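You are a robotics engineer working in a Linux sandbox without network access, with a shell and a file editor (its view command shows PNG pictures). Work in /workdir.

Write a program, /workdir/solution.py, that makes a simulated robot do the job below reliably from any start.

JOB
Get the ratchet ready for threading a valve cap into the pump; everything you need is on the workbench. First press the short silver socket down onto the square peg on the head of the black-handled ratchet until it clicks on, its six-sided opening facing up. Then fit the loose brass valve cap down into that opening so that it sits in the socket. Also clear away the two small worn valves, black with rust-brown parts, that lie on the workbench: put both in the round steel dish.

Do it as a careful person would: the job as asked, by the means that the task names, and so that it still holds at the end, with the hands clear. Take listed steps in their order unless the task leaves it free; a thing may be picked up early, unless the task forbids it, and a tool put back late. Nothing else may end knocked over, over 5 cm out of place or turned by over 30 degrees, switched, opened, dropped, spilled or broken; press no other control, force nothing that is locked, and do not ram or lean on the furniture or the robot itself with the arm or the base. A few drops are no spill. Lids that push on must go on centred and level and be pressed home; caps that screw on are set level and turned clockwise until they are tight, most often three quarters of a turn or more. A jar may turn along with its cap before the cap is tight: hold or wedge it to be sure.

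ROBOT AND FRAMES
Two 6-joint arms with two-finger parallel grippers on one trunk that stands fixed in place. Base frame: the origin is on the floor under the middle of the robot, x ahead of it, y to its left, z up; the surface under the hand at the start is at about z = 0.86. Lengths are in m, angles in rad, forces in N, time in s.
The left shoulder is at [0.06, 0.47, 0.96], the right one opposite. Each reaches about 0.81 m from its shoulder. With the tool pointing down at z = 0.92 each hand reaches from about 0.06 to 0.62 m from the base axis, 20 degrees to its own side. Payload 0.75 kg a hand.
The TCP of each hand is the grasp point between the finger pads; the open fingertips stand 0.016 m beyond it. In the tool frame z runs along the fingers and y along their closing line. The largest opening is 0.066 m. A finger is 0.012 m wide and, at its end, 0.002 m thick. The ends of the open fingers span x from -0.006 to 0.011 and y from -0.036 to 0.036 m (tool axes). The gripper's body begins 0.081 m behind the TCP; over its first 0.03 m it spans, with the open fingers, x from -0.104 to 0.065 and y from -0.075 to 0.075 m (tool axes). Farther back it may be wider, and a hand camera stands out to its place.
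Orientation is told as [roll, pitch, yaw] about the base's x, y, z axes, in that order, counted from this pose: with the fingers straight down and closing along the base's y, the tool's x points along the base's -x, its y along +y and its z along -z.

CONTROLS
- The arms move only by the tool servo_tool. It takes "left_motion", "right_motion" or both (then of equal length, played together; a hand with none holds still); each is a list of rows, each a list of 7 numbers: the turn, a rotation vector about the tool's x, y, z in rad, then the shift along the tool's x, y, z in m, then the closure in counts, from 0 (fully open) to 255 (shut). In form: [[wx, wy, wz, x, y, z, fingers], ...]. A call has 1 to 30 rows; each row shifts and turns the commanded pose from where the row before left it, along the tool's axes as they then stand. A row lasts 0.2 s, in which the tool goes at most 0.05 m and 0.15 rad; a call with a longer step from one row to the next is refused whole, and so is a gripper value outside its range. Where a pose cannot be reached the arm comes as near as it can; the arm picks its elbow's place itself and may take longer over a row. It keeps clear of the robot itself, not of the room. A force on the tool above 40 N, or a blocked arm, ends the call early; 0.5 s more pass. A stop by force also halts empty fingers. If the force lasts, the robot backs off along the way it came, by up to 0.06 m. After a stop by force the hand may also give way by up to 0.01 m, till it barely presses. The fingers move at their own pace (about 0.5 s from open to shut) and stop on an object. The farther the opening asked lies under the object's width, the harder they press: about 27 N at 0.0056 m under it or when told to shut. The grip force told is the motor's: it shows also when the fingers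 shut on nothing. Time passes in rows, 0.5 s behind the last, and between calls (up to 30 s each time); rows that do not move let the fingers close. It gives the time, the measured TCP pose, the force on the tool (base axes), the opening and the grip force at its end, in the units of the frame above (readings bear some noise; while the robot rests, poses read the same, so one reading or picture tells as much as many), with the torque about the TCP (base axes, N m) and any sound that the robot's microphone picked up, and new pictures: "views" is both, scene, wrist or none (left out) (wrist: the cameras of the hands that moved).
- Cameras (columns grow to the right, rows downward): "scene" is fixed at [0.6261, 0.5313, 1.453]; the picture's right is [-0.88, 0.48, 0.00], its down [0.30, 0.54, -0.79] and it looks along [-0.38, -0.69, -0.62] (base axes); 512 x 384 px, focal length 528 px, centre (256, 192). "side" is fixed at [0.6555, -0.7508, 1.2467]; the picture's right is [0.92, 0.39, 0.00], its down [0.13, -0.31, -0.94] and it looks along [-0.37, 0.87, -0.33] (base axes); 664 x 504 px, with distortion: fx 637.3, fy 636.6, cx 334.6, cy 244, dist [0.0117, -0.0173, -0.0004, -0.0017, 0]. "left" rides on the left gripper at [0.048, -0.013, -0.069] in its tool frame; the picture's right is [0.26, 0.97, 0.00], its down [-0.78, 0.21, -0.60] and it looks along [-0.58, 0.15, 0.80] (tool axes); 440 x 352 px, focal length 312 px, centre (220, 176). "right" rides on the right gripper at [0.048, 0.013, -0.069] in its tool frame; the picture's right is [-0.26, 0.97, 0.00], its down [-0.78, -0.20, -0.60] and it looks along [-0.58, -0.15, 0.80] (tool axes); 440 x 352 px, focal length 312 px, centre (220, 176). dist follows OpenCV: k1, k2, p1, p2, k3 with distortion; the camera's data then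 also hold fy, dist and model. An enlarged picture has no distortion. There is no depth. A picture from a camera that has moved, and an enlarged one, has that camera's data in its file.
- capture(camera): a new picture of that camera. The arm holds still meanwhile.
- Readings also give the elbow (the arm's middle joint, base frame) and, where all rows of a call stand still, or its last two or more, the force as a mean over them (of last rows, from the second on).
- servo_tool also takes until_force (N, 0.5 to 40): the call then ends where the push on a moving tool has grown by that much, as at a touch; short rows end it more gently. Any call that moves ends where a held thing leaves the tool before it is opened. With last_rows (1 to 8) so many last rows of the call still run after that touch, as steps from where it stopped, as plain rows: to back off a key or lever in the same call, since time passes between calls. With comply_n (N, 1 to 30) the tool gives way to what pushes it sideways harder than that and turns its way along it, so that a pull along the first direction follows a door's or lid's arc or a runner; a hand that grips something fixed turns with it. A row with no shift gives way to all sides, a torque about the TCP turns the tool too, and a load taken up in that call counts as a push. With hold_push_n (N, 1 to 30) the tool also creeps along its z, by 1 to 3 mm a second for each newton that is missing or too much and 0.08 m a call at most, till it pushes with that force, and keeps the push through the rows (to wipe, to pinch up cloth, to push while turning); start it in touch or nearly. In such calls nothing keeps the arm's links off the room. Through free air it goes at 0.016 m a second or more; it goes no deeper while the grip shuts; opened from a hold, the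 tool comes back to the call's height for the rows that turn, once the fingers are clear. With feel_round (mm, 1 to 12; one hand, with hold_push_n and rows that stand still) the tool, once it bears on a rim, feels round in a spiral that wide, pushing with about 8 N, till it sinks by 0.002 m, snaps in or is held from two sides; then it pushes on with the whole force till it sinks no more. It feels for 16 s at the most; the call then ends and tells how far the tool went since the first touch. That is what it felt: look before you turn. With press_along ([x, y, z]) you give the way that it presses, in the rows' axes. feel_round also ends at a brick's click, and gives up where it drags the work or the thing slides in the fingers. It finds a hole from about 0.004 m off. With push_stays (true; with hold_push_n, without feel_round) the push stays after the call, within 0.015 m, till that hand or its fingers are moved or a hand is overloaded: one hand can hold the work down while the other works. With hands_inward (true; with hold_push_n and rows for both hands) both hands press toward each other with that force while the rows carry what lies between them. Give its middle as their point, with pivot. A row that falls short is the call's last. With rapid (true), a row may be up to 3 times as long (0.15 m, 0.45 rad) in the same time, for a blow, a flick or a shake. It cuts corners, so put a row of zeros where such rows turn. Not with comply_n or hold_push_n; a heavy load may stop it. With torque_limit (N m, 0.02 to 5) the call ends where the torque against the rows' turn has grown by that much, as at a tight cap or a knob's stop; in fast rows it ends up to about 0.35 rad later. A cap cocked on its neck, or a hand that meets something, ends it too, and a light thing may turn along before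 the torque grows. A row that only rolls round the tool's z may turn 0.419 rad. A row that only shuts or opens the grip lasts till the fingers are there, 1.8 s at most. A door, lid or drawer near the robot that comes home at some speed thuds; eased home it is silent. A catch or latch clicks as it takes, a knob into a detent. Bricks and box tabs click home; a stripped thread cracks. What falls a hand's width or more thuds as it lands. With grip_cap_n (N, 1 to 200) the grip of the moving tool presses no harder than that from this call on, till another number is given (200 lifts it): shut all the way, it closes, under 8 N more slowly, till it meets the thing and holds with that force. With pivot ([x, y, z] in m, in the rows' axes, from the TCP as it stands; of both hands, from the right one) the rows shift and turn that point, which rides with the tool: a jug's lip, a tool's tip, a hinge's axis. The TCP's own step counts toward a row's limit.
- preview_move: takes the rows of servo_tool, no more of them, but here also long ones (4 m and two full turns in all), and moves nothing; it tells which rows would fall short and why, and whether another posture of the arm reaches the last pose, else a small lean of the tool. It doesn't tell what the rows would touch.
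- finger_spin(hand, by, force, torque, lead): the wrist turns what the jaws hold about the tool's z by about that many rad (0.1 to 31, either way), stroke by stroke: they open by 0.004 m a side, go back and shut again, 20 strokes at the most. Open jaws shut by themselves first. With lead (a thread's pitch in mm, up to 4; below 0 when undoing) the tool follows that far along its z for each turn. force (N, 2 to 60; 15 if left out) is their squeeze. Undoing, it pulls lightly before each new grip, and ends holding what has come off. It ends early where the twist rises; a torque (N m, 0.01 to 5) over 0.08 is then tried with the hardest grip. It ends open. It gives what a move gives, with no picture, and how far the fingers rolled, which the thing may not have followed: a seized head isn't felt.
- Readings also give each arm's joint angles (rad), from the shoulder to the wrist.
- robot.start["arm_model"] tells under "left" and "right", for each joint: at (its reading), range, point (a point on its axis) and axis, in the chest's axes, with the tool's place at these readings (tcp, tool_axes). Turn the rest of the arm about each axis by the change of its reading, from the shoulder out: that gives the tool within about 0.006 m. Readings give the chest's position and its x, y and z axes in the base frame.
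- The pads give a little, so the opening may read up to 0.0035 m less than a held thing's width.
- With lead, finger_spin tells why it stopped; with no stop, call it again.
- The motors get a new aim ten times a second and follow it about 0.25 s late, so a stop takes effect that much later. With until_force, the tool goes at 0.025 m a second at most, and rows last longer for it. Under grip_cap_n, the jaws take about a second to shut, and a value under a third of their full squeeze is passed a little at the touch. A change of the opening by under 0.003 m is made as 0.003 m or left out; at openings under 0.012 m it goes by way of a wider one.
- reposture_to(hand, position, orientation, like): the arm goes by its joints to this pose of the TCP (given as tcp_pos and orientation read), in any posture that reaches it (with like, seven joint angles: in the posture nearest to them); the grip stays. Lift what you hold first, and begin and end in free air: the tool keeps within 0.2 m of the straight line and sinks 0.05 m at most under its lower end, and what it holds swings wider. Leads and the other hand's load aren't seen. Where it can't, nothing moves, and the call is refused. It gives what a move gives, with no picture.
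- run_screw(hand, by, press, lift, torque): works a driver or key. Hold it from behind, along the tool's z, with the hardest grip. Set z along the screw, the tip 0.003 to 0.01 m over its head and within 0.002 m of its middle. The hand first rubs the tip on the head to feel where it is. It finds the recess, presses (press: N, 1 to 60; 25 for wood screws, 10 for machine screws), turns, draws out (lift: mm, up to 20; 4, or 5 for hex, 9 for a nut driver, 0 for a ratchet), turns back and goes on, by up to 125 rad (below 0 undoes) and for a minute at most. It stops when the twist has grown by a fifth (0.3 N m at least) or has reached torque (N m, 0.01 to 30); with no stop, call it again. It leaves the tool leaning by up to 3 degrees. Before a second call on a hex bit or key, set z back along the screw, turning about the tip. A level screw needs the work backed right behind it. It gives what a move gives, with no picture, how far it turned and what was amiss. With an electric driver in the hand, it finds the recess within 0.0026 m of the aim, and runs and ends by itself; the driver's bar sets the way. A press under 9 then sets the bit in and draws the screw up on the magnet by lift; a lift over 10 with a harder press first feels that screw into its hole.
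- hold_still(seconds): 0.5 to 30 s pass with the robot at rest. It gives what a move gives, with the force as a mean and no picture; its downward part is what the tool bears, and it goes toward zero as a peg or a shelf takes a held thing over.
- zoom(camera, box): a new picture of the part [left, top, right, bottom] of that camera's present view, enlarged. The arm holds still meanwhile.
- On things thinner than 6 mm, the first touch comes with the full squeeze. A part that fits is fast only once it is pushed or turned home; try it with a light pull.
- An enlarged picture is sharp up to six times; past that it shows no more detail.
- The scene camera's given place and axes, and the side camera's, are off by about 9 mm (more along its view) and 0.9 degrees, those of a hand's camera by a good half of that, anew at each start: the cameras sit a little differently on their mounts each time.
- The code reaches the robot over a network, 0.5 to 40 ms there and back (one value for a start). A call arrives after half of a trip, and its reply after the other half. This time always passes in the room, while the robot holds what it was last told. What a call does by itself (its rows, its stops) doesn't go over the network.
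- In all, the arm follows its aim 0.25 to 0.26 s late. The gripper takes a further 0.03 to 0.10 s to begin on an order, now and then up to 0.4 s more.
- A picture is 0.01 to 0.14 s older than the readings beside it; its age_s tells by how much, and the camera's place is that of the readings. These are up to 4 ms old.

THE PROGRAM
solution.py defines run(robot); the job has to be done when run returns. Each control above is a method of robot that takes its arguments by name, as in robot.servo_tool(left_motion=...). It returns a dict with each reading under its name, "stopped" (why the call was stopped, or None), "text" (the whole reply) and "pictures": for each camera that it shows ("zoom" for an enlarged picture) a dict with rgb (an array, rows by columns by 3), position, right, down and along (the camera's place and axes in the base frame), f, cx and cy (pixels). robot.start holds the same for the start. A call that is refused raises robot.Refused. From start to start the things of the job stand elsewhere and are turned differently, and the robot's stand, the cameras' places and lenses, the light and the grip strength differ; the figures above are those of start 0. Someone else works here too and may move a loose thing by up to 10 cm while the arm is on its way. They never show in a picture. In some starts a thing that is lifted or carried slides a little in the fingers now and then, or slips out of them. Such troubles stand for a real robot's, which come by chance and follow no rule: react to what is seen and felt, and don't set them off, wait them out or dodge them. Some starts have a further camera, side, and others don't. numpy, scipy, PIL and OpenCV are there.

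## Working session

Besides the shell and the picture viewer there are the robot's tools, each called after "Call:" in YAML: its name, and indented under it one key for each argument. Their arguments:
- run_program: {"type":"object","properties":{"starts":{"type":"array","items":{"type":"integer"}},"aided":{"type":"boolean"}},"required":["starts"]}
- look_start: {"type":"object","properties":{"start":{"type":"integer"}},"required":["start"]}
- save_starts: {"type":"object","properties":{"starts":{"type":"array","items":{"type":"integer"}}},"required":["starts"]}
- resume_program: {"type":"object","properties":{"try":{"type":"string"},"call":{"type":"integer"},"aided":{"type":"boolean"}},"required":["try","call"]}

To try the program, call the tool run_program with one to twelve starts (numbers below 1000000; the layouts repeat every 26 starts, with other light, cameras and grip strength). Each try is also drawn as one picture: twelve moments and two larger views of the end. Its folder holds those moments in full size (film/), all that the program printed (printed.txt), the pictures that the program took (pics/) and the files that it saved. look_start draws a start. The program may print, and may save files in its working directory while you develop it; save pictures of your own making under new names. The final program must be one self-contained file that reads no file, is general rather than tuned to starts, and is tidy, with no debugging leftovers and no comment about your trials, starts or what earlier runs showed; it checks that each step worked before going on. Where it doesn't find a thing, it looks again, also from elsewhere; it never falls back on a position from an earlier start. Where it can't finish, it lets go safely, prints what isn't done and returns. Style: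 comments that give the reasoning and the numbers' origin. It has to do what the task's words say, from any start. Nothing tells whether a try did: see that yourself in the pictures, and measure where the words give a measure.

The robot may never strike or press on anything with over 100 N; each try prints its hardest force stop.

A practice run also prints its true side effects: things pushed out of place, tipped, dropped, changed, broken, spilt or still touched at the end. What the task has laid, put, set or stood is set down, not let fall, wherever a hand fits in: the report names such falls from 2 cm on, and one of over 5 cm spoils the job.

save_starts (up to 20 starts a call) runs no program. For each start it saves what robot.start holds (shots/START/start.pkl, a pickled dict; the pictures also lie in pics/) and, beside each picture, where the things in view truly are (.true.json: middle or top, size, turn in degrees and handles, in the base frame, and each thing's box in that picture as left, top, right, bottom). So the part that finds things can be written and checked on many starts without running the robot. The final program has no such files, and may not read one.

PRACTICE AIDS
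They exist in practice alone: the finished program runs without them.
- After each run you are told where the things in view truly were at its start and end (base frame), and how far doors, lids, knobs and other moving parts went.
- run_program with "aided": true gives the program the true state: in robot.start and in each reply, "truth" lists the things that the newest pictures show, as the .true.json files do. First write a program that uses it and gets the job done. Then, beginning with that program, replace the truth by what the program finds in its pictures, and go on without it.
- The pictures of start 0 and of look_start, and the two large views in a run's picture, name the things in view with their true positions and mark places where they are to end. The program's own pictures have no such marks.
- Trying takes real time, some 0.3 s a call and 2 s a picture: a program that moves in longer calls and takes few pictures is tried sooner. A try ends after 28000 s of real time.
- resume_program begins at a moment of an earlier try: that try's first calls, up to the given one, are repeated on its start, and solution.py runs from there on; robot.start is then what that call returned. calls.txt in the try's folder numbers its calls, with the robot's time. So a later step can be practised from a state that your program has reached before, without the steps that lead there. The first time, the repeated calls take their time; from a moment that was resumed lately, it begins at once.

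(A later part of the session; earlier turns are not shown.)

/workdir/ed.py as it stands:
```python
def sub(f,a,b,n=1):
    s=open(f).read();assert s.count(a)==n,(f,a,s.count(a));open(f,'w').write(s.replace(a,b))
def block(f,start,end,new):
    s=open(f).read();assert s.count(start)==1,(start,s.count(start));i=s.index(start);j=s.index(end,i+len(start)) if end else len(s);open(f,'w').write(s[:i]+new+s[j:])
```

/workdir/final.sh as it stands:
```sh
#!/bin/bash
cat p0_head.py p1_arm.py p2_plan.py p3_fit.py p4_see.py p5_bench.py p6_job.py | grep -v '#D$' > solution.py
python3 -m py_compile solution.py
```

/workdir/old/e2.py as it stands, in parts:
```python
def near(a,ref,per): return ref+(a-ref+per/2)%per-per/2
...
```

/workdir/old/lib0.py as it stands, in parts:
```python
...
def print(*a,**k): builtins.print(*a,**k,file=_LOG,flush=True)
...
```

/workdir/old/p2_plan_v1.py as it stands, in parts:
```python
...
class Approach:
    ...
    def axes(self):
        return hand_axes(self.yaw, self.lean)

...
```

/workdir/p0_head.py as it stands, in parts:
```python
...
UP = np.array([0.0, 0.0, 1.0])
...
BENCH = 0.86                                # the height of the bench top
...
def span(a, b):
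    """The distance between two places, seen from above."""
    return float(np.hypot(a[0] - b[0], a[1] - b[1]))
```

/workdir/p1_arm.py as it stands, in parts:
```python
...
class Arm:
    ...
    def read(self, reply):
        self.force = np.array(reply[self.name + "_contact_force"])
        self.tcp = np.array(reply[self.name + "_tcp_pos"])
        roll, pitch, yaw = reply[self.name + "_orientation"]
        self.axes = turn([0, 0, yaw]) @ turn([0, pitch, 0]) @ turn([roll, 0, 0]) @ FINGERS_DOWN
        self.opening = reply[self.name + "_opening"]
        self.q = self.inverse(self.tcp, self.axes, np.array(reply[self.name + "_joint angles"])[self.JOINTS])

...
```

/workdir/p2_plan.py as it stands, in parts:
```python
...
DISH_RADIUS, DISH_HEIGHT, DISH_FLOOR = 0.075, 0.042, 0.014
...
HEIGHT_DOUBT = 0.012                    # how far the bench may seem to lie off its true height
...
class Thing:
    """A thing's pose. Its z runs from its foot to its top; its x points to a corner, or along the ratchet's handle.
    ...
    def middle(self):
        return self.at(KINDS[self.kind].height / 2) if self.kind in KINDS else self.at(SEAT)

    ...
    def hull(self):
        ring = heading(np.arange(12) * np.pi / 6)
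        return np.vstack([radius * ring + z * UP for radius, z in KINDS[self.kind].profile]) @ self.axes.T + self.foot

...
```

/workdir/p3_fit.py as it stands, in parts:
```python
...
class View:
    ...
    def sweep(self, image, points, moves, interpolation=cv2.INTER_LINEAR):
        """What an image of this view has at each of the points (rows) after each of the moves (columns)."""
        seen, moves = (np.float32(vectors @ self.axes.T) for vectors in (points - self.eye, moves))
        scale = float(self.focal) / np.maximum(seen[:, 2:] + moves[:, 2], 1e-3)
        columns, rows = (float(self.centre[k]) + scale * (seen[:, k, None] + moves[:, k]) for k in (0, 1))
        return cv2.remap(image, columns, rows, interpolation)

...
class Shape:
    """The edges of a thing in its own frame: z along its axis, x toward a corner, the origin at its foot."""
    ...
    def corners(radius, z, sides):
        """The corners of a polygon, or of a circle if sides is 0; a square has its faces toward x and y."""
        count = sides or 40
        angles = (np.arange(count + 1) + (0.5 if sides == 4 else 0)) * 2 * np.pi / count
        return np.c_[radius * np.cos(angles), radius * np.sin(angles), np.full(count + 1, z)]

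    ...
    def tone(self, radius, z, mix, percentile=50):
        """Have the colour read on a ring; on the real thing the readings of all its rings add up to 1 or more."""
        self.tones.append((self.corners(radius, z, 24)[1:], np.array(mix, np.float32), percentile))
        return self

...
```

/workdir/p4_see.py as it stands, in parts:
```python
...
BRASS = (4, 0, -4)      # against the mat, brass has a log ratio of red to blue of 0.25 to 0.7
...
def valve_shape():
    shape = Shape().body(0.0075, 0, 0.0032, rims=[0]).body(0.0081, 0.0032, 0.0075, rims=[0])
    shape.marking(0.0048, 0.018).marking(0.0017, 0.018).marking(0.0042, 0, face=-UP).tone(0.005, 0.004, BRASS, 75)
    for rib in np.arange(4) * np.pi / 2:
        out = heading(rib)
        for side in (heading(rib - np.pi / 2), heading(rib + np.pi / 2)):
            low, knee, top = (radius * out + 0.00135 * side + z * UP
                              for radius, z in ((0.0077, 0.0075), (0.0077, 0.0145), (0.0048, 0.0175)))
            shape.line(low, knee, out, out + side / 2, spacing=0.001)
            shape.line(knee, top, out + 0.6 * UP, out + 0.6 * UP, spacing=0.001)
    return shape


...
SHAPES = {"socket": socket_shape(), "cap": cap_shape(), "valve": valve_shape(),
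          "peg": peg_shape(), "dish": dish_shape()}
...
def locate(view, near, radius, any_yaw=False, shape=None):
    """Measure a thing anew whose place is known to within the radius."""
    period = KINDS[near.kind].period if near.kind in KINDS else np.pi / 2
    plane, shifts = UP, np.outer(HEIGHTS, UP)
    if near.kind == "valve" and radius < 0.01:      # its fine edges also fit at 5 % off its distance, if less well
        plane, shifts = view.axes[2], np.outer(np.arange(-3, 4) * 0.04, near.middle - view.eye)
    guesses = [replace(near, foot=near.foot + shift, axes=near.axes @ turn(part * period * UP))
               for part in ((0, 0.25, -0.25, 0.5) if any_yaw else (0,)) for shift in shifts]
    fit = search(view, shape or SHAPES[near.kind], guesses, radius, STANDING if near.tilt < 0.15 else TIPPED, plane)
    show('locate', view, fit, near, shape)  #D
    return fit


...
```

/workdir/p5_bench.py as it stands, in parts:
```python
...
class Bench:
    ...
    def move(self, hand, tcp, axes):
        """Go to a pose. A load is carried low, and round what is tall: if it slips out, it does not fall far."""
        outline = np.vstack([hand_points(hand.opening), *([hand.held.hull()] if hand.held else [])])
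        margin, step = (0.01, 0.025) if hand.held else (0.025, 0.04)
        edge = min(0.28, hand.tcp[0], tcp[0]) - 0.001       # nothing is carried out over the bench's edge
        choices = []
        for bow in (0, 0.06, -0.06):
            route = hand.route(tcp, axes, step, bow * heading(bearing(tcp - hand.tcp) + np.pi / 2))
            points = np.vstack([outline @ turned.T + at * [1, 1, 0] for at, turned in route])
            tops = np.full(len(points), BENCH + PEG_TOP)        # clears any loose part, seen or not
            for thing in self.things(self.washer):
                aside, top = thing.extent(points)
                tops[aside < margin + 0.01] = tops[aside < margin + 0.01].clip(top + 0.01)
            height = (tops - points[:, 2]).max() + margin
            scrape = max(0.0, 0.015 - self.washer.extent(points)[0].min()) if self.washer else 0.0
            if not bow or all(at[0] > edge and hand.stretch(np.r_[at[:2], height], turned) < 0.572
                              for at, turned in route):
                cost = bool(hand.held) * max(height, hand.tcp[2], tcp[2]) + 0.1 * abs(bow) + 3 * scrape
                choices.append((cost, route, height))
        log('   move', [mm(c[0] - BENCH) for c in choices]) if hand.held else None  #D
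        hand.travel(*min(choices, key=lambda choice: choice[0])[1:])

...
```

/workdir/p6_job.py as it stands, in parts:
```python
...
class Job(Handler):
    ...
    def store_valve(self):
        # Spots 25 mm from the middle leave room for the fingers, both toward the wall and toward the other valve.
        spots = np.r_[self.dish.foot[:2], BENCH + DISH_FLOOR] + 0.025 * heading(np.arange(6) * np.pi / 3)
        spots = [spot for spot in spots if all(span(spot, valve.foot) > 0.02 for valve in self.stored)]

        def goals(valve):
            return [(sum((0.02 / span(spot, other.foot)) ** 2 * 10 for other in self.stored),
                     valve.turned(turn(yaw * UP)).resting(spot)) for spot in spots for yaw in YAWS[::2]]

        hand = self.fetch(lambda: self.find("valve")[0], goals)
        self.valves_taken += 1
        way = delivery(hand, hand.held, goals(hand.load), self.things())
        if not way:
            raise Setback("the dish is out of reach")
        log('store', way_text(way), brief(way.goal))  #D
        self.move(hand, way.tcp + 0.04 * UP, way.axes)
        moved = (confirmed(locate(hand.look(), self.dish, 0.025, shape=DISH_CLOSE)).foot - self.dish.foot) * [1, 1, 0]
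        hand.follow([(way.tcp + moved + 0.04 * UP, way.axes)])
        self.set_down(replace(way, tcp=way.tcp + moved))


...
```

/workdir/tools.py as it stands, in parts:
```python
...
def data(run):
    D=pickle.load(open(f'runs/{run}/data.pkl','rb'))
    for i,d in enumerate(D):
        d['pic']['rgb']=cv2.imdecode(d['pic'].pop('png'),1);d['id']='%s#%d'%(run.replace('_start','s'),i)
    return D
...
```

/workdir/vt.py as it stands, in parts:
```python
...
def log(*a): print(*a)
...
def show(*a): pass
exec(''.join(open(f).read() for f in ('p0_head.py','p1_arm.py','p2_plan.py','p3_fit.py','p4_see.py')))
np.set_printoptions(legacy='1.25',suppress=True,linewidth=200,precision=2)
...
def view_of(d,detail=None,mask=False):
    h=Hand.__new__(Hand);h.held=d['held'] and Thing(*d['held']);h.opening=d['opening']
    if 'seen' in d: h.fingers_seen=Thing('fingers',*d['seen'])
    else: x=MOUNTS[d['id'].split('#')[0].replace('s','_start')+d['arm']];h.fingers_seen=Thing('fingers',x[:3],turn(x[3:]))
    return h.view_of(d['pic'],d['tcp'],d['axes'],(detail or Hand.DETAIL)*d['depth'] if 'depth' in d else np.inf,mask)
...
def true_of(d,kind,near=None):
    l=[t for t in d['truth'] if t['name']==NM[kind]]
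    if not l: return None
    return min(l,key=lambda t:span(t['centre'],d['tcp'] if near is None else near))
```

View /workdir/m.png

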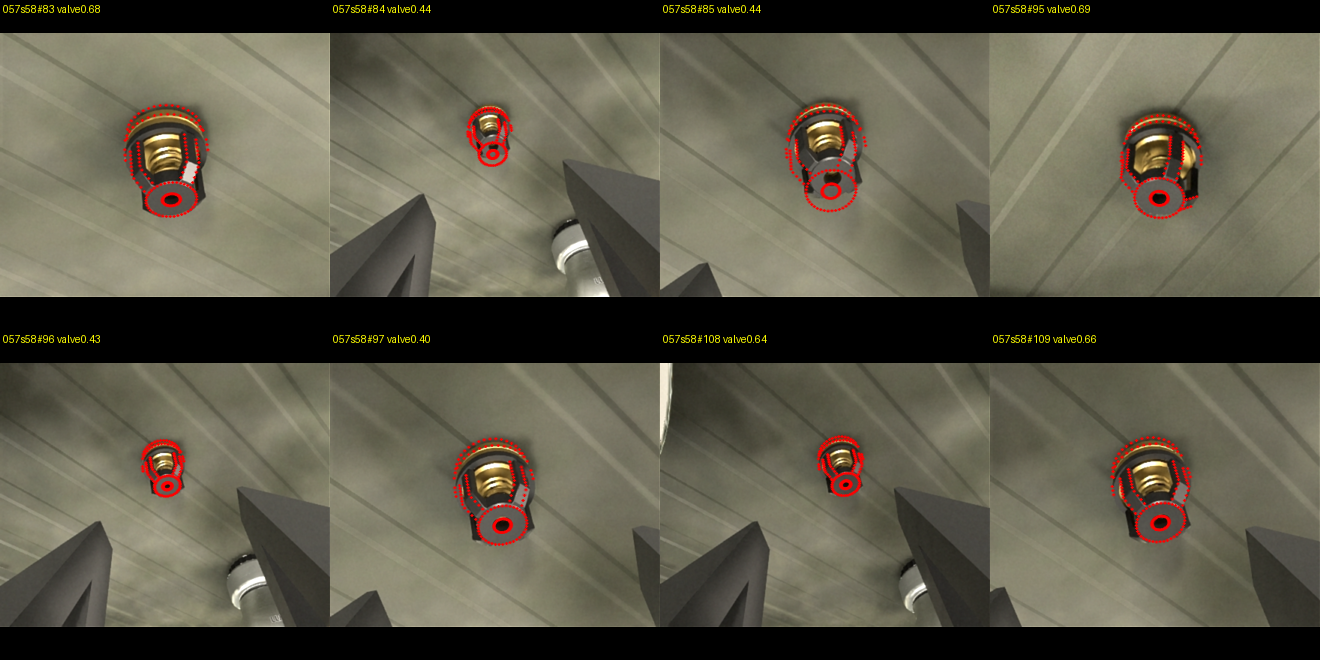

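```bash
cd /workdir && cat > t_lk.py <<'E'
exec(open('vt.py').read())
import glob
S=SHAPES['valve'];R=[]
def rd(v,f,r,z,p): return np.percentile(v.sweep(v.tone_map,Shape.corners(r,z,24)[1:]@f[3].T+f[2],np.zeros((1,3)))@np.float32(BRASS),p)
opts=[(0.005,0.004,75),(0.005,0.004,85),(0.004,0.008,75),(0.004,0.008,85),(0.003,0.009,75),(0.002,0.008,75),(0.0035,0.007,80)]
for r in sorted(glob.glob('runs/05[057]_*')+glob.glob('runs/048_*')):
    D=data(r[5:])
    for i,d in enumerate(D):
        for f in d['fits']:
            if f[1]=='valve' and f[4]>0.33 and 'depth' in d:
                t=true_of(d,'valve',f[2])
                if t and span(t['centre'],f[2])<0.025:
                    v=view_of(d);R.append((d['id'],f[4],t['tilt'],[rd(v,f,*o) for o in opts]))
A=np.array([x[3] for x in R]);print(len(R))
for o,a in zip(opts,A.T): print(o,np.percentile(a,[0,1,5,25,50]).round(2))
for x in R:
    if x[3][0]<0.97 or x[1]<0.5: print(x[0],round(x[1],2),x[2],np.round(x[3],2))
E
python3 t_lk.py | head -50
```

```text
499
(0.005, 0.004, 75) [0.8  1.01 1.25 1.85 2.14]
(0.005, 0.004, 85) [1.11 1.25 1.68 2.19 2.4 ]
(0.004, 0.008, 75) [-0.26  1.2   1.61  2.15  2.36]
(0.004, 0.008, 85) [-0.08  1.83  2.12  2.36  2.5 ]
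(0.003, 0.009, 75) [0.05 0.44 0.99 1.89 2.24]
(0.002, 0.008, 75) [-0.38 -0.22  0.12  1.73  2.27]
(0.0035, 0.007, 80) [0.13 1.43 1.84 2.36 2.53]
048s43#73 0.47 0 [0.92 1.87 1.23 2.14 1.   1.28 1.86]
048s43#84 0.49 0 [1.53 2.3  2.15 2.32 1.17 0.76 1.82]
050s32#59 0.4 0 [0.8  1.46 1.49 2.22 1.62 1.98 1.98]
057s58#84 0.44 0 [ 1.64  2.48  1.56  1.79  0.22 -0.08  1.8 ]
057s58#85 0.44 0 [ 1.05  1.77  1.84  2.02  0.42 -0.11  1.42]
057s58#96 0.43 0 [0.83 1.11 1.57 1.97 1.55 1.91 2.05]
057s58#97 0.4 0 [0.84 1.11 2.07 2.27 1.98 2.2  2.32]
```

```bash
cd /workdir && python3 - <<'E'
from ed import *
sub('p4_see.py','.tone(0.005, 0.004, BRASS, 75)','.tone(0.005, 0.004, BRASS, 85)')
sub('p4_see.py','''        plane, shifts = view.axes[2], np.outer(np.arange(-3, 4) * 0.04, near.middle - view.eye)
''','''        ray, lifts = near.middle - view.eye, HEIGHT_DOUBT * np.linspace(-1, 1, 9) + BENCH - near.hull()[:, 2].min()
        plane, shifts = view.axes[2], np.outer([0, *lifts], ray / ray[2])
''')
sub('p5_bench.py','clip(top + 0.01)','clip(top + 0.005)')
sub('p6_job.py','way.tcp + 0.04 * UP','way.tcp + hover')
sub('p6_job.py','way.tcp + moved + 0.04 * UP','way.tcp + moved + hover')
sub('p6_job.py','''        log('store',''','''        hover = (DISH_HEIGHT - DISH_FLOOR) * UP     # level with the rim, where the fingers still clear it
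        log('store',''')
E
cat > t_lk2.py <<'E'
exec(open('vt.py').read())
import glob
R=[]
for r in sorted(glob.glob('runs/05[57]_*')):
    D=data(r[5:])
    for i,d in enumerate(D):
        for f in d['fits']:
            if f[1]=='valve' and f[0]=='locate' and f[4]>0.33 and 'depth' in d and d['pic']['f']*0.027*2/d['depth']>150:
                t=true_of(d,'valve',f[2])
                if t and span(t['centre'],f[2])<0.025:
                    v=view_of(d);n=locate(v,Thing('valve',f[5],f[6]),0.006);o=Thing('valve',f[2],f[3])
                    R.append((d['id'],f[4],n.score,1e3*(o.middle[2]-t['centre'][2]),1e3*(n.middle[2]-t['centre'][2])))
A=np.array([x[1:] for x in R]);print(len(R))
for a in A.T: print(np.percentile(a,[0,1,5,25,50,75,95,100]).round(2))
for x in R:
    if x[2]<0.55 or abs(x[3]-x[4])>4: print(x[0],np.round(x[1:],2))
E
python3 t_lk2.py | head -40
```

```text
193
[0.4  0.44 0.58 0.64 0.67 0.69 0.72 0.76]
[0.25 0.33 0.57 0.64 0.67 0.69 0.72 0.76]
[-7.32 -5.98 -2.33  1.14  3.82  6.71 12.07 15.95]
[-15.66  -5.19  -2.5    1.43   3.92   6.62  11.48  19.09]
055s27#71 [0.63 0.55 8.06 7.13]
055s40#72 [0.7  0.69 9.28 5.13]
055s41#77 [ 0.68  0.67 10.41  5.25]
055s41#79 [0.58 0.59 4.55 8.6 ]
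055s41#86 [0.6  0.6  0.78 7.72]
055s46#153 [0.6  0.25 8.94 8.89]
055s51#178 [  0.62   0.32   8.34 -15.66]
055s51#188 [0.67 0.52 5.7  7.38]
057s48#78 [ 0.66  0.4  12.13  6.24]
057s49#70 [ 0.58  0.47 13.17 19.09]
057s50#80 [ 0.6   0.33  2.27 -1.11]
057s53#60 [ 0.62  0.64  6.11 10.23]
057s53#69 [0.66 0.42 5.7  7.61]
057s54#79 [ 0.62  0.63 -7.32  2.56]
057s56#71 [ 0.58  0.49  4.12 14.98]
057s57#74 [0.69 0.67 2.37 7.81]
057s58#84 [ 0.44  0.69 14.44  3.42]
057s58#85 [ 0.44  0.67 15.95  2.65]
057s58#116 [ 0.58  0.63 -5.96  3.36]
057s58#117 [ 0.56  0.66 -3.88  2.81]
```

```bash
cd /workdir && ls && wc -l p*_*.py && grep -n "HEIGHT_DOUBT" p*_*.py && cat t_lk2.py
```

```text
__pycache__
a.txt
b.txt
c.txt
d0_log.py
d1_aided.py
d2_dev.py
dev.sh
e1.py
e2.py
ed.py
final.sh
lay.py
lg.sh
log.txt
m.png
m2.png
m_cap.png
m_cap_h.png
m_hand0.png
m_scene0.png
m_scene1.png
m_socket.png
m_socket_h.png
m_valve.png
mk.sh
mounts.pkl
old
p0_head.py
p1_arm.py
p2_plan.py
p3_fit.py
p4_see.py
p5_bench.py
p6_job.py
pegv.pkl
pics
rs.py
runs
sh.py
shots
sockfits.pkl
sockv.pkl
solution.py
sp.py
start0
sv.py
t_a.py
t_cov.py
t_d.py
t_dial.py
t_dish.py
t_dish2.py
t_dish3.py
t_dish4.py
t_drive.py
t_e.py
t_eng.py
t_eng2.py
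t_eng3.py
t_exp.py
t_f0.py
t_f1.py
t_far.py
t_fine.py
t_fine2.py
t_h.py
t_head.py
t_head2.py
t_id.py
t_lie.py
t_lie2.py
t_line.py
t_line2.py
t_line3.py
t_lk.py
t_lk2.py
t_load.py
t_load2.py
t_noise.py
t_p.py
t_p2.py
t_pg.py
t_plan.py
t_plan2.py
t_plan3.py
t_press.py
t_prof.py
t_r.py
t_rat.py
t_rest.py
t_rim.py
t_s.py
t_sv.py
t_sv2.py
t_sweep.py
t_tone.py
t_tone2.py
t_tone3.py
t_tune.py
t_unwrap.py
t_v.py
t_v2.py
t_v3.py
t_v4.py
t_wheel.py
t_yaw.py
tools.py
vt.py
x_cap.py
x_drive.py
x_lift.py
x_press.py
x_show.py
x_slack.py
x_twist.py
   67 p0_head.py
  232 p1_arm.py
  226 p2_plan.py
  230 p3_fit.py
  452 p4_see.py
  188 p5_bench.py
  417 p6_job.py
 1812 total
p2_plan.py:31:HEIGHT_DOUBT = 0.012                    # how far the bench may seem to lie off its true height
p4_see.py:103:HEIGHTS = (-0.007, 0.0, 0.007)      # guesses that, with the slack of a fit, cover HEIGHT_DOUBT
p4_see.py:111:        ray, lifts = near.middle - view.eye, HEIGHT_DOUBT * np.linspace(-1, 1, 9) + BENCH - near.hull()[:, 2].min()
p6_job.py:101:        way.hand.shift(way.tcp + HEIGHT_DOUBT * UP - way.hand.tcp, 0.012)
p6_job.py:102:        way.hand.lower(way.tcp, way.axes, HEIGHT_DOUBT)
p6_job.py:148:                        hand.lower(hand.tcp - (hand.load.hull()[:, 2].min() - BENCH) * UP, hand.axes, HEIGHT_DOUBT)
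exec(open('vt.py').read())
import glob
R=[]
for r in sorted(glob.glob('runs/05[57]_*')):
    D=data(r[5:])
    for i,d in enumerate(D):
        for f in d['fits']:
            if f[1]=='valve' and f[0]=='locate' and f[4]>0.33 and 'depth' in d and d['pic']['f']*0.027*2/d['depth']>150:
                t=true_of(d,'valve',f[2])
                if t and span(t['centre'],f[2])<0.025:
                    v=view_of(d);n=locate(v,Thing('valve',f[5],f[6]),0.006);o=Thing('valve',f[2],f[3])
                    R.append((d['id'],f[4],n.score,1e3*(o.middle[2]-t['centre'][2]),1e3*(n.middle[2]-t['centre'][2])))
A=np.array([x[1:] for x in R]);print(len(R))
for a in A.T: print(np.percentile(a,[0,1,5,25,50,75,95,100]).round(2))
for x in R:
    if x[2]<0.55 or abs(x[3]-x[4])>4: print(x[0],np.round(x[1:],2))
```

```bash
cd /workdir && diff old/v057/p4_see.py p4_see.py; diff old/v057/p5_bench.py p5_bench.py; diff old/v057/p6_job.py p6_job.py; ls old/v057
```

```text
42c42
<     shape.marking(0.0048, 0.018).marking(0.0017, 0.018).marking(0.0042, 0, face=-UP).tone(0.005, 0.004, BRASS, 75)
---
>     shape.marking(0.0048, 0.018).marking(0.0017, 0.018).marking(0.0042, 0, face=-UP).tone(0.005, 0.004, BRASS, 85)
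111c111,112
<         plane, shifts = view.axes[2], np.outer(np.arange(-3, 4) * 0.04, near.middle - view.eye)
---
>         ray, lifts = near.middle - view.eye, HEIGHT_DOUBT * np.linspace(-1, 1, 9) + BENCH - near.hull()[:, 2].min()
>         plane, shifts = view.axes[2], np.outer([0, *lifts], ray / ray[2])
38c38
<                 tops[aside < margin + 0.01] = tops[aside < margin + 0.01].clip(top + 0.01)
---
>                 tops[aside < margin + 0.01] = tops[aside < margin + 0.01].clip(top + 0.005)
396a397
>         hover = (DISH_HEIGHT - DISH_FLOOR) * UP     # level with the rim, where the fingers still clear it
398c399
<         self.move(hand, way.tcp + 0.04 * UP, way.axes)
---
>         self.move(hand, way.tcp + hover, way.axes)
400c401
<         hand.follow([(way.tcp + moved + 0.04 * UP, way.axes)])
---
>         hand.follow([(way.tcp + moved + hover, way.axes)])
p0_head.py
p1_arm.py
p2_plan.py
p3_fit.py
p4_see.py
p5_bench.py
p6_job.py
```

```bash
cd /workdir && cat p0_head.py p1_arm.py
```

```text
"""Press the socket onto the ratchet, seat the valve cap in it, put the two worn valves in the dish.

Lengths are in m and angles in rad; places are in the base frame unless a name says otherwise.
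"""
from dataclasses import dataclass, field, replace
from functools import cached_property, lru_cache, partial
from itertools import product

import cv2
import numpy as np

UP = np.array([0.0, 0.0, 1.0])
# From the job sheet:
BENCH = 0.86                                # the height of the bench top
FINGERS_DOWN = np.diag([-1.0, 1.0, -1.0])   # the tool's axes at orientation [0, 0, 0]
FULL_OPENING = 0.066
FINGERTIP = 0.016                           # the fingertips' place along the tool's z
HOLD = np.array([0.0, 0.0, 0.010])          # the middle of the fingers' hold, in the tool frame


class Setback(Exception):
    """A step did not come off; the job looks again and goes on from what it sees."""


def turn(vector):
    """The rotation matrix of a rotation vector."""
    return cv2.Rodrigues(np.asarray(vector, float))[0]


def turn_vector(matrix):
    """The rotation vector of a rotation matrix."""
    sine = np.array([matrix[2, 1] - matrix[1, 2], matrix[0, 2] - matrix[2, 0], matrix[1, 0] - matrix[0, 1]]) / 2
    size, cosine = np.linalg.norm(sine), (np.trace(matrix) - 1) / 2
    if cosine < -0.99:          # near a half turn the sine no longer gives the axis
        return cv2.Rodrigues(matrix)[0].ravel()
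    return sine * np.arctan2(size, cosine) / max(size, 1e-12)


def hand_axes(yaw, lean):
    """Tool axes with the camera looking toward yaw and the fingers leaning that way from the vertical."""
    return turn([0, 0, yaw]) @ turn([0, -lean, 0]) @ FINGERS_DOWN


def heading(yaw):
    """The level unit vector of a yaw, or those of several."""
    return np.stack([np.cos(yaw), np.sin(yaw), np.zeros_like(yaw)], -1)


def bearing(vector):
    """The yaw of a vector."""
    return np.arctan2(vector[1], vector[0])


def nearest(angle, reference, period):
    """Of the angles that equal this one up to the period, the one nearest to the reference."""
    return reference + (angle - reference + period / 2) % period - period / 2


def angle_between(a, b):
    return float(np.arccos(np.clip(a @ b, -1, 1)))


def span(a, b):
    """The distance between two places, seen from above."""
    return float(np.hypot(a[0] - b[0], a[1] - b[1]))


# ---------------------------------------------------------------- arms

class Arm:
    """One arm, moved so that its soft joints end where they are wanted.

    Each joint stops short of its command, by an amount that depends on the way it last moved (friction) and on
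    its load. The commands therefore carry an offset for each joint; the offsets are learned as the arm works.
    """

    JOINTS = [0, 1, 3, 4, 5, 6]                         # the third of the seven readings is a fixed joint
    SIDE = np.array([1, 1, 1, 1, -1, 1.0])              # the way each joint makes a fine approach
    RUN_UP = np.array([5, 10, 12, 8, 22, 8]) * 1e-3     # a little more than each joint's slack
    WRIST_TO_TCP = 0.2

    def __init__(self, robot, name):
        self.robot, self.name = robot, name
        self.mirror = -1 if name == "left" else 1       # the sense of the first and last joint
        model = robot.start["arm_model"][name]
        chest, axes = np.array(robot.start["chest position"]), np.array(robot.start["chest axes"])
        self.home = np.array(model["at"])[self.JOINTS]
        self.ranges = np.array(model["range"])[self.JOINTS]
        self.pivots = np.array(model["point"])[self.JOINTS] @ axes + chest
        self.hinges = np.array(model["axis"])[self.JOINTS] @ axes
        self.hinges /= np.linalg.norm(self.hinges, axis=1)[:, None]
        self.home_tcp = np.array(model["tcp"]) @ axes + chest
        self.home_axes = turn(turn_vector((np.array(model["tool_axes"]) @ axes).T))
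        self.shoulder = self.pivots[1]
        self.lag = np.array([3, 9, 8, 4, -7, 2]) * 1e-3  # command less reading after a move toward SIDE
        self.closure = 0.0
        self.at_rest = True
        self.clicked = False                            # set when the microphone hears something snap home
        self.bumps = []                                 # the poses at which a force has stopped it
        self.read(robot.start)
        self.command = self.tcp, self.axes
        self.restart_path()

    def call(self, control, **arguments):
        """Use one of the robot's controls, with an ear to the microphone."""
        try:
            reply = control(**arguments)
        except self.robot.Refused as refusal:
            raise Setback(f"the robot refused a call ({refusal})") from refusal
        self.clicked |= "snap" in reply["text"]
        return reply

    def read(self, reply):
        self.force = np.array(reply[self.name + "_contact_force"])
        self.tcp = np.array(reply[self.name + "_tcp_pos"])
        roll, pitch, yaw = reply[self.name + "_orientation"]
        self.axes = turn([0, 0, yaw]) @ turn([0, pitch, 0]) @ turn([roll, 0, 0]) @ FINGERS_DOWN
        self.opening = reply[self.name + "_opening"]
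        self.q = self.inverse(self.tcp, self.axes, np.array(reply[self.name + "_joint angles"])[self.JOINTS])

    def forward(self, q):
        """The TCP, the tool's axes and the Jacobian at these joint angles."""
        rotation, shift, hinges, pivots = np.eye(3), np.zeros(3), [], []
        for hinge, pivot, angle in zip(self.hinges, self.pivots, q - self.home):
            hinges.append(rotation @ hinge)
            pivots.append(rotation @ pivot + shift)
            rotation = rotation @ turn(hinge * angle)
            shift = pivots[-1] - rotation @ pivot
        tcp, hinges = rotation @ self.home_tcp + shift, np.array(hinges)
        return tcp, rotation @ self.home_axes, np.vstack([np.cross(hinges, tcp - np.array(pivots)).T, hinges.T])

    def inverse(self, tcp, axes, q):
        """The joint angles for a pose, by damped Newton steps from q."""
        for _ in range(30):
            at, turned, jacobian = self.forward(q)
            error = np.r_[tcp - at, turn_vector(axes @ turned.T)]
            if np.abs(error).max() < 1e-6:
                break
            step = np.linalg.solve(jacobian.T @ jacobian + 1e-6 * np.eye(6), jacobian.T @ error)
            q = q + step * min(1, 0.3 / np.abs(step).max())
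            q[2] = max(q[2], 0.3)       # the elbow is straight at 0.2; past that it would flip
        return q

    def stretch(self, tcp, axes):
        """How far the wrist is from the shoulder at this pose; upper arm and forearm make 0.606 together."""
        return np.linalg.norm(tcp - self.WRIST_TO_TCP * axes[:, 2] - self.shoulder)

    def posture(self, tcp, axes):
        """The elbow-up joint angles for a pose, or None if it is near a joint's end or a straight wrist."""
        if not 0.22 < self.stretch(tcp, axes) < 0.6:
            return None
        out = bearing(tcp - self.WRIST_TO_TCP * axes[:, 2] - self.shoulder)
        roll = out - nearest(bearing(axes[:, 1]) - np.pi / 2, out, 2 * np.pi)
        q = self.inverse(tcp, axes, np.array([self.mirror * out, 0.3, 1.1, 0, 1.0, self.mirror * roll]))
        inside = np.all(q > self.ranges[:, 0] + 0.08) and np.all(q < self.ranges[:, 1] - 0.08)
        reached = np.linalg.norm(self.forward(q)[0] - tcp) < 1e-4
        return q if inside and reached and q[4] > 0.25 and abs(q[3]) < 1.6 else None

    def back_lag(self, q):
        """The offsets after a move against SIDE: friction reverses, and at the shoulder it grows with the reach."""
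        tcp, axes, _ = self.forward(q)
        reach = span(tcp - self.WRIST_TO_TCP * axes[:, 2], self.shoulder)
        return self.lag - self.SIDE * np.array([7, 8 + 70 * reach, 15, 7, 14, 7]) * 1e-3

    def restart_path(self):
        """Let the next path begin where the arm is, without whatever push it has on."""
        self.wanted = self.q
        ends = self.lag, self.back_lag(self.q)
        self.offset = np.clip(self.commanded_joints() - self.q, np.minimum(*ends), np.maximum(*ends))

    def commanded_joints(self):
        return self.inverse(*self.command, self.q)

    def play(self, aims):
        """Command these joint angles one after the other, as rows within the limits of a row and of a call."""
        rows, poses = [], []
        tcp, axes = self.command
        for aim in aims:
            to_tcp, to_axes, _ = self.forward(aim)
            shift, spin = to_tcp - tcp, turn_vector(axes.T @ to_axes)
            parts = 1 + int(max(np.linalg.norm(shift) / 0.048, np.linalg.norm(spin) / 0.145))
            for _ in range(parts):
                rows.append([*(spin / parts).tolist(), *(axes.T @ shift / parts).tolist(), self.closure])
                tcp, axes = tcp + shift / parts, axes @ turn(spin / parts)
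                poses.append((tcp, axes))
        for first in range(0, len(rows), 30):
            self.send(rows[first:first + 30])
            self.command = poses[first:first + 30][-1]

    def send(self, rows):
        reply = self.call(self.robot.servo_tool, **{self.name + "_motion": rows})
        self.read(reply)
        self.at_rest = False
        if reply["stopped"]:
            self.command = self.tcp, self.axes          # a stop makes the measured pose the commanded one
            self.restart_path()
            if "left the tool" not in reply["stopped"]:
                self.bumps.append(self.command)
            raise Setback(reply["stopped"])

    def aims_along(self, postures):
        """The commands that take the joints through these postures; a joint that reverses takes up its slack first."""
        aims = []
        for q in postures:
            way = (q - self.wanted) * self.SIDE
            offset = np.where(way > 0.0007, self.lag, np.where(way < -0.0007, self.back_lag(q), self.offset))
            if np.abs(offset - self.offset).max() > 0.004:
                aims.append(self.wanted + offset)
            self.wanted, self.offset = q, offset
            aims.append(q + offset)
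        return aims

    def postures_along(self, poses):
        postures = [self.wanted]
        for tcp, axes in poses:
            postures.append(self.inverse(tcp, axes, postures[-1]))
        return postures[1:]

    def follow(self, poses):
        """Go through these closely spaced poses, to a millimetre or two."""
        self.play(self.aims_along(self.postures_along(poses)))

    def shift(self, vector, step=0.02):
        """Go straight by this vector from where the tool is, at one step a row."""
        self.restart_path()
        parts = int(np.ceil(np.linalg.norm(vector) / step))
        self.follow([(self.tcp + np.array(vector) * (k + 1) / parts, self.axes) for k in range(parts)])

    def route(self, tcp, axes, step, bow):
        """The poses on the way to this one, along a line whose middle is bowed out by the given vector.

        The tool turns on it as it would with all joints moving evenly, which keeps the wrist off its ends.
        """
        goal = self.posture(tcp, axes)
        if goal is None:
            raise Setback("a pose is out of reach")
        parts = 1 + int(max(np.linalg.norm(tcp - self.tcp) / step, np.abs(goal - self.q).max() / 0.12))
        return [(self.tcp + part * (tcp - self.tcp) + np.sin(np.pi * part) * bow,
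                 self.forward(self.q + part * (goal - self.q))[1])
                for part in np.arange(1, parts + 1) / parts]

    def travel(self, route, height):
        """Go up to the height, along the route but no lower than that, and down to its end."""
        if self.tcp[2] < height - 0.004:
            self.shift((height - self.tcp[2]) * UP)
        self.restart_path()
        self.follow([(np.r_[tcp[:2], max(tcp[2], height)], axes) for tcp, axes in route])
        if route[-1][0][2] < height - 0.002:
            self.shift(route[-1][0] - self.tcp)

    def place(self, tcp, axes, tolerance=0.001, tries=3):
        """Settle on a nearby pose: every joint comes up to it from its SIDE, where its lag is repeatable."""
        for _ in range(tries):
            q = self.inverse(tcp, axes, self.q)
            self.restart_path()
            back = self.aims_along([q - self.SIDE * self.RUN_UP])[-1]
            self.play([back, back, q + self.lag - self.SIDE * self.RUN_UP / 2, q + self.lag])
            self.lag += 0.7 * (self.commanded_joints() - self.q - self.lag)
            if np.linalg.norm((self.tcp - tcp) * [1, 1, 0.5]) < tolerance:
                break
        self.wanted, self.offset = q, self.commanded_joints() - q      # a path from here reverses no joint needlessly

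    def lower(self, tcp, axes, beyond=0.0, step=0.004):
        """Go straight down to the pose and so far beyond it, unless the tool is held back; tell whether it was."""
        start = self.forward(self.wanted)[0][2] - tcp[2]
        for height in np.linspace(start, -beyond, 2 + int(max(0.0, start + beyond) / step))[1:]:
            self.follow([(tcp + (height + part * step) * UP, axes) for part in (0.4, 0)])
            if self.tcp[2] - tcp[2] > height + 0.003:       # in free air it keeps within 2 mm
                return True
        return False

    def press(self, most):
        """Push straight down, a few newtons more each time, until it snaps, gives by 12 mm or the force is reached.

        Each joint is commanded on by the torque that a downward force puts on it, so the push has no sideways part.
        """
        lowest = self.tcp[2] - 0.012
        for _ in range(11):
            if self.clicked or self.force[2] > most or self.tcp[2] < lowest:
                break
            self.play([self.commanded_joints() - 0.015 * self.forward(self.q)[2][2]])
            log('    press', mm(self.tcp), self.force, self.clicked)  #D

    def twist(self, angle):
        """Turn the tool about the vertical through the fingers' hold, keeping whatever push the arm has on."""
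        step = np.linalg.solve(self.forward(self.q)[2], np.r_[np.cross(UP, -self.axes @ HOLD), UP])
        self.play([self.commanded_joints() + step * angle * part / 3 for part in (1, 2, 3)])
        log('    twist', mm(self.tcp), self.force, self.clicked)  #D

    def ease(self):
        """Take off whatever push the arm has on."""
        self.restart_path()
        self.follow([(self.tcp, self.axes)])

    def fingers(self, opening):
        self.closure = float(np.clip(255 * (1 - opening / FULL_OPENING), 0, 255))
        self.send([[0, 0, 0, 0, 0, 0, self.closure]])
```

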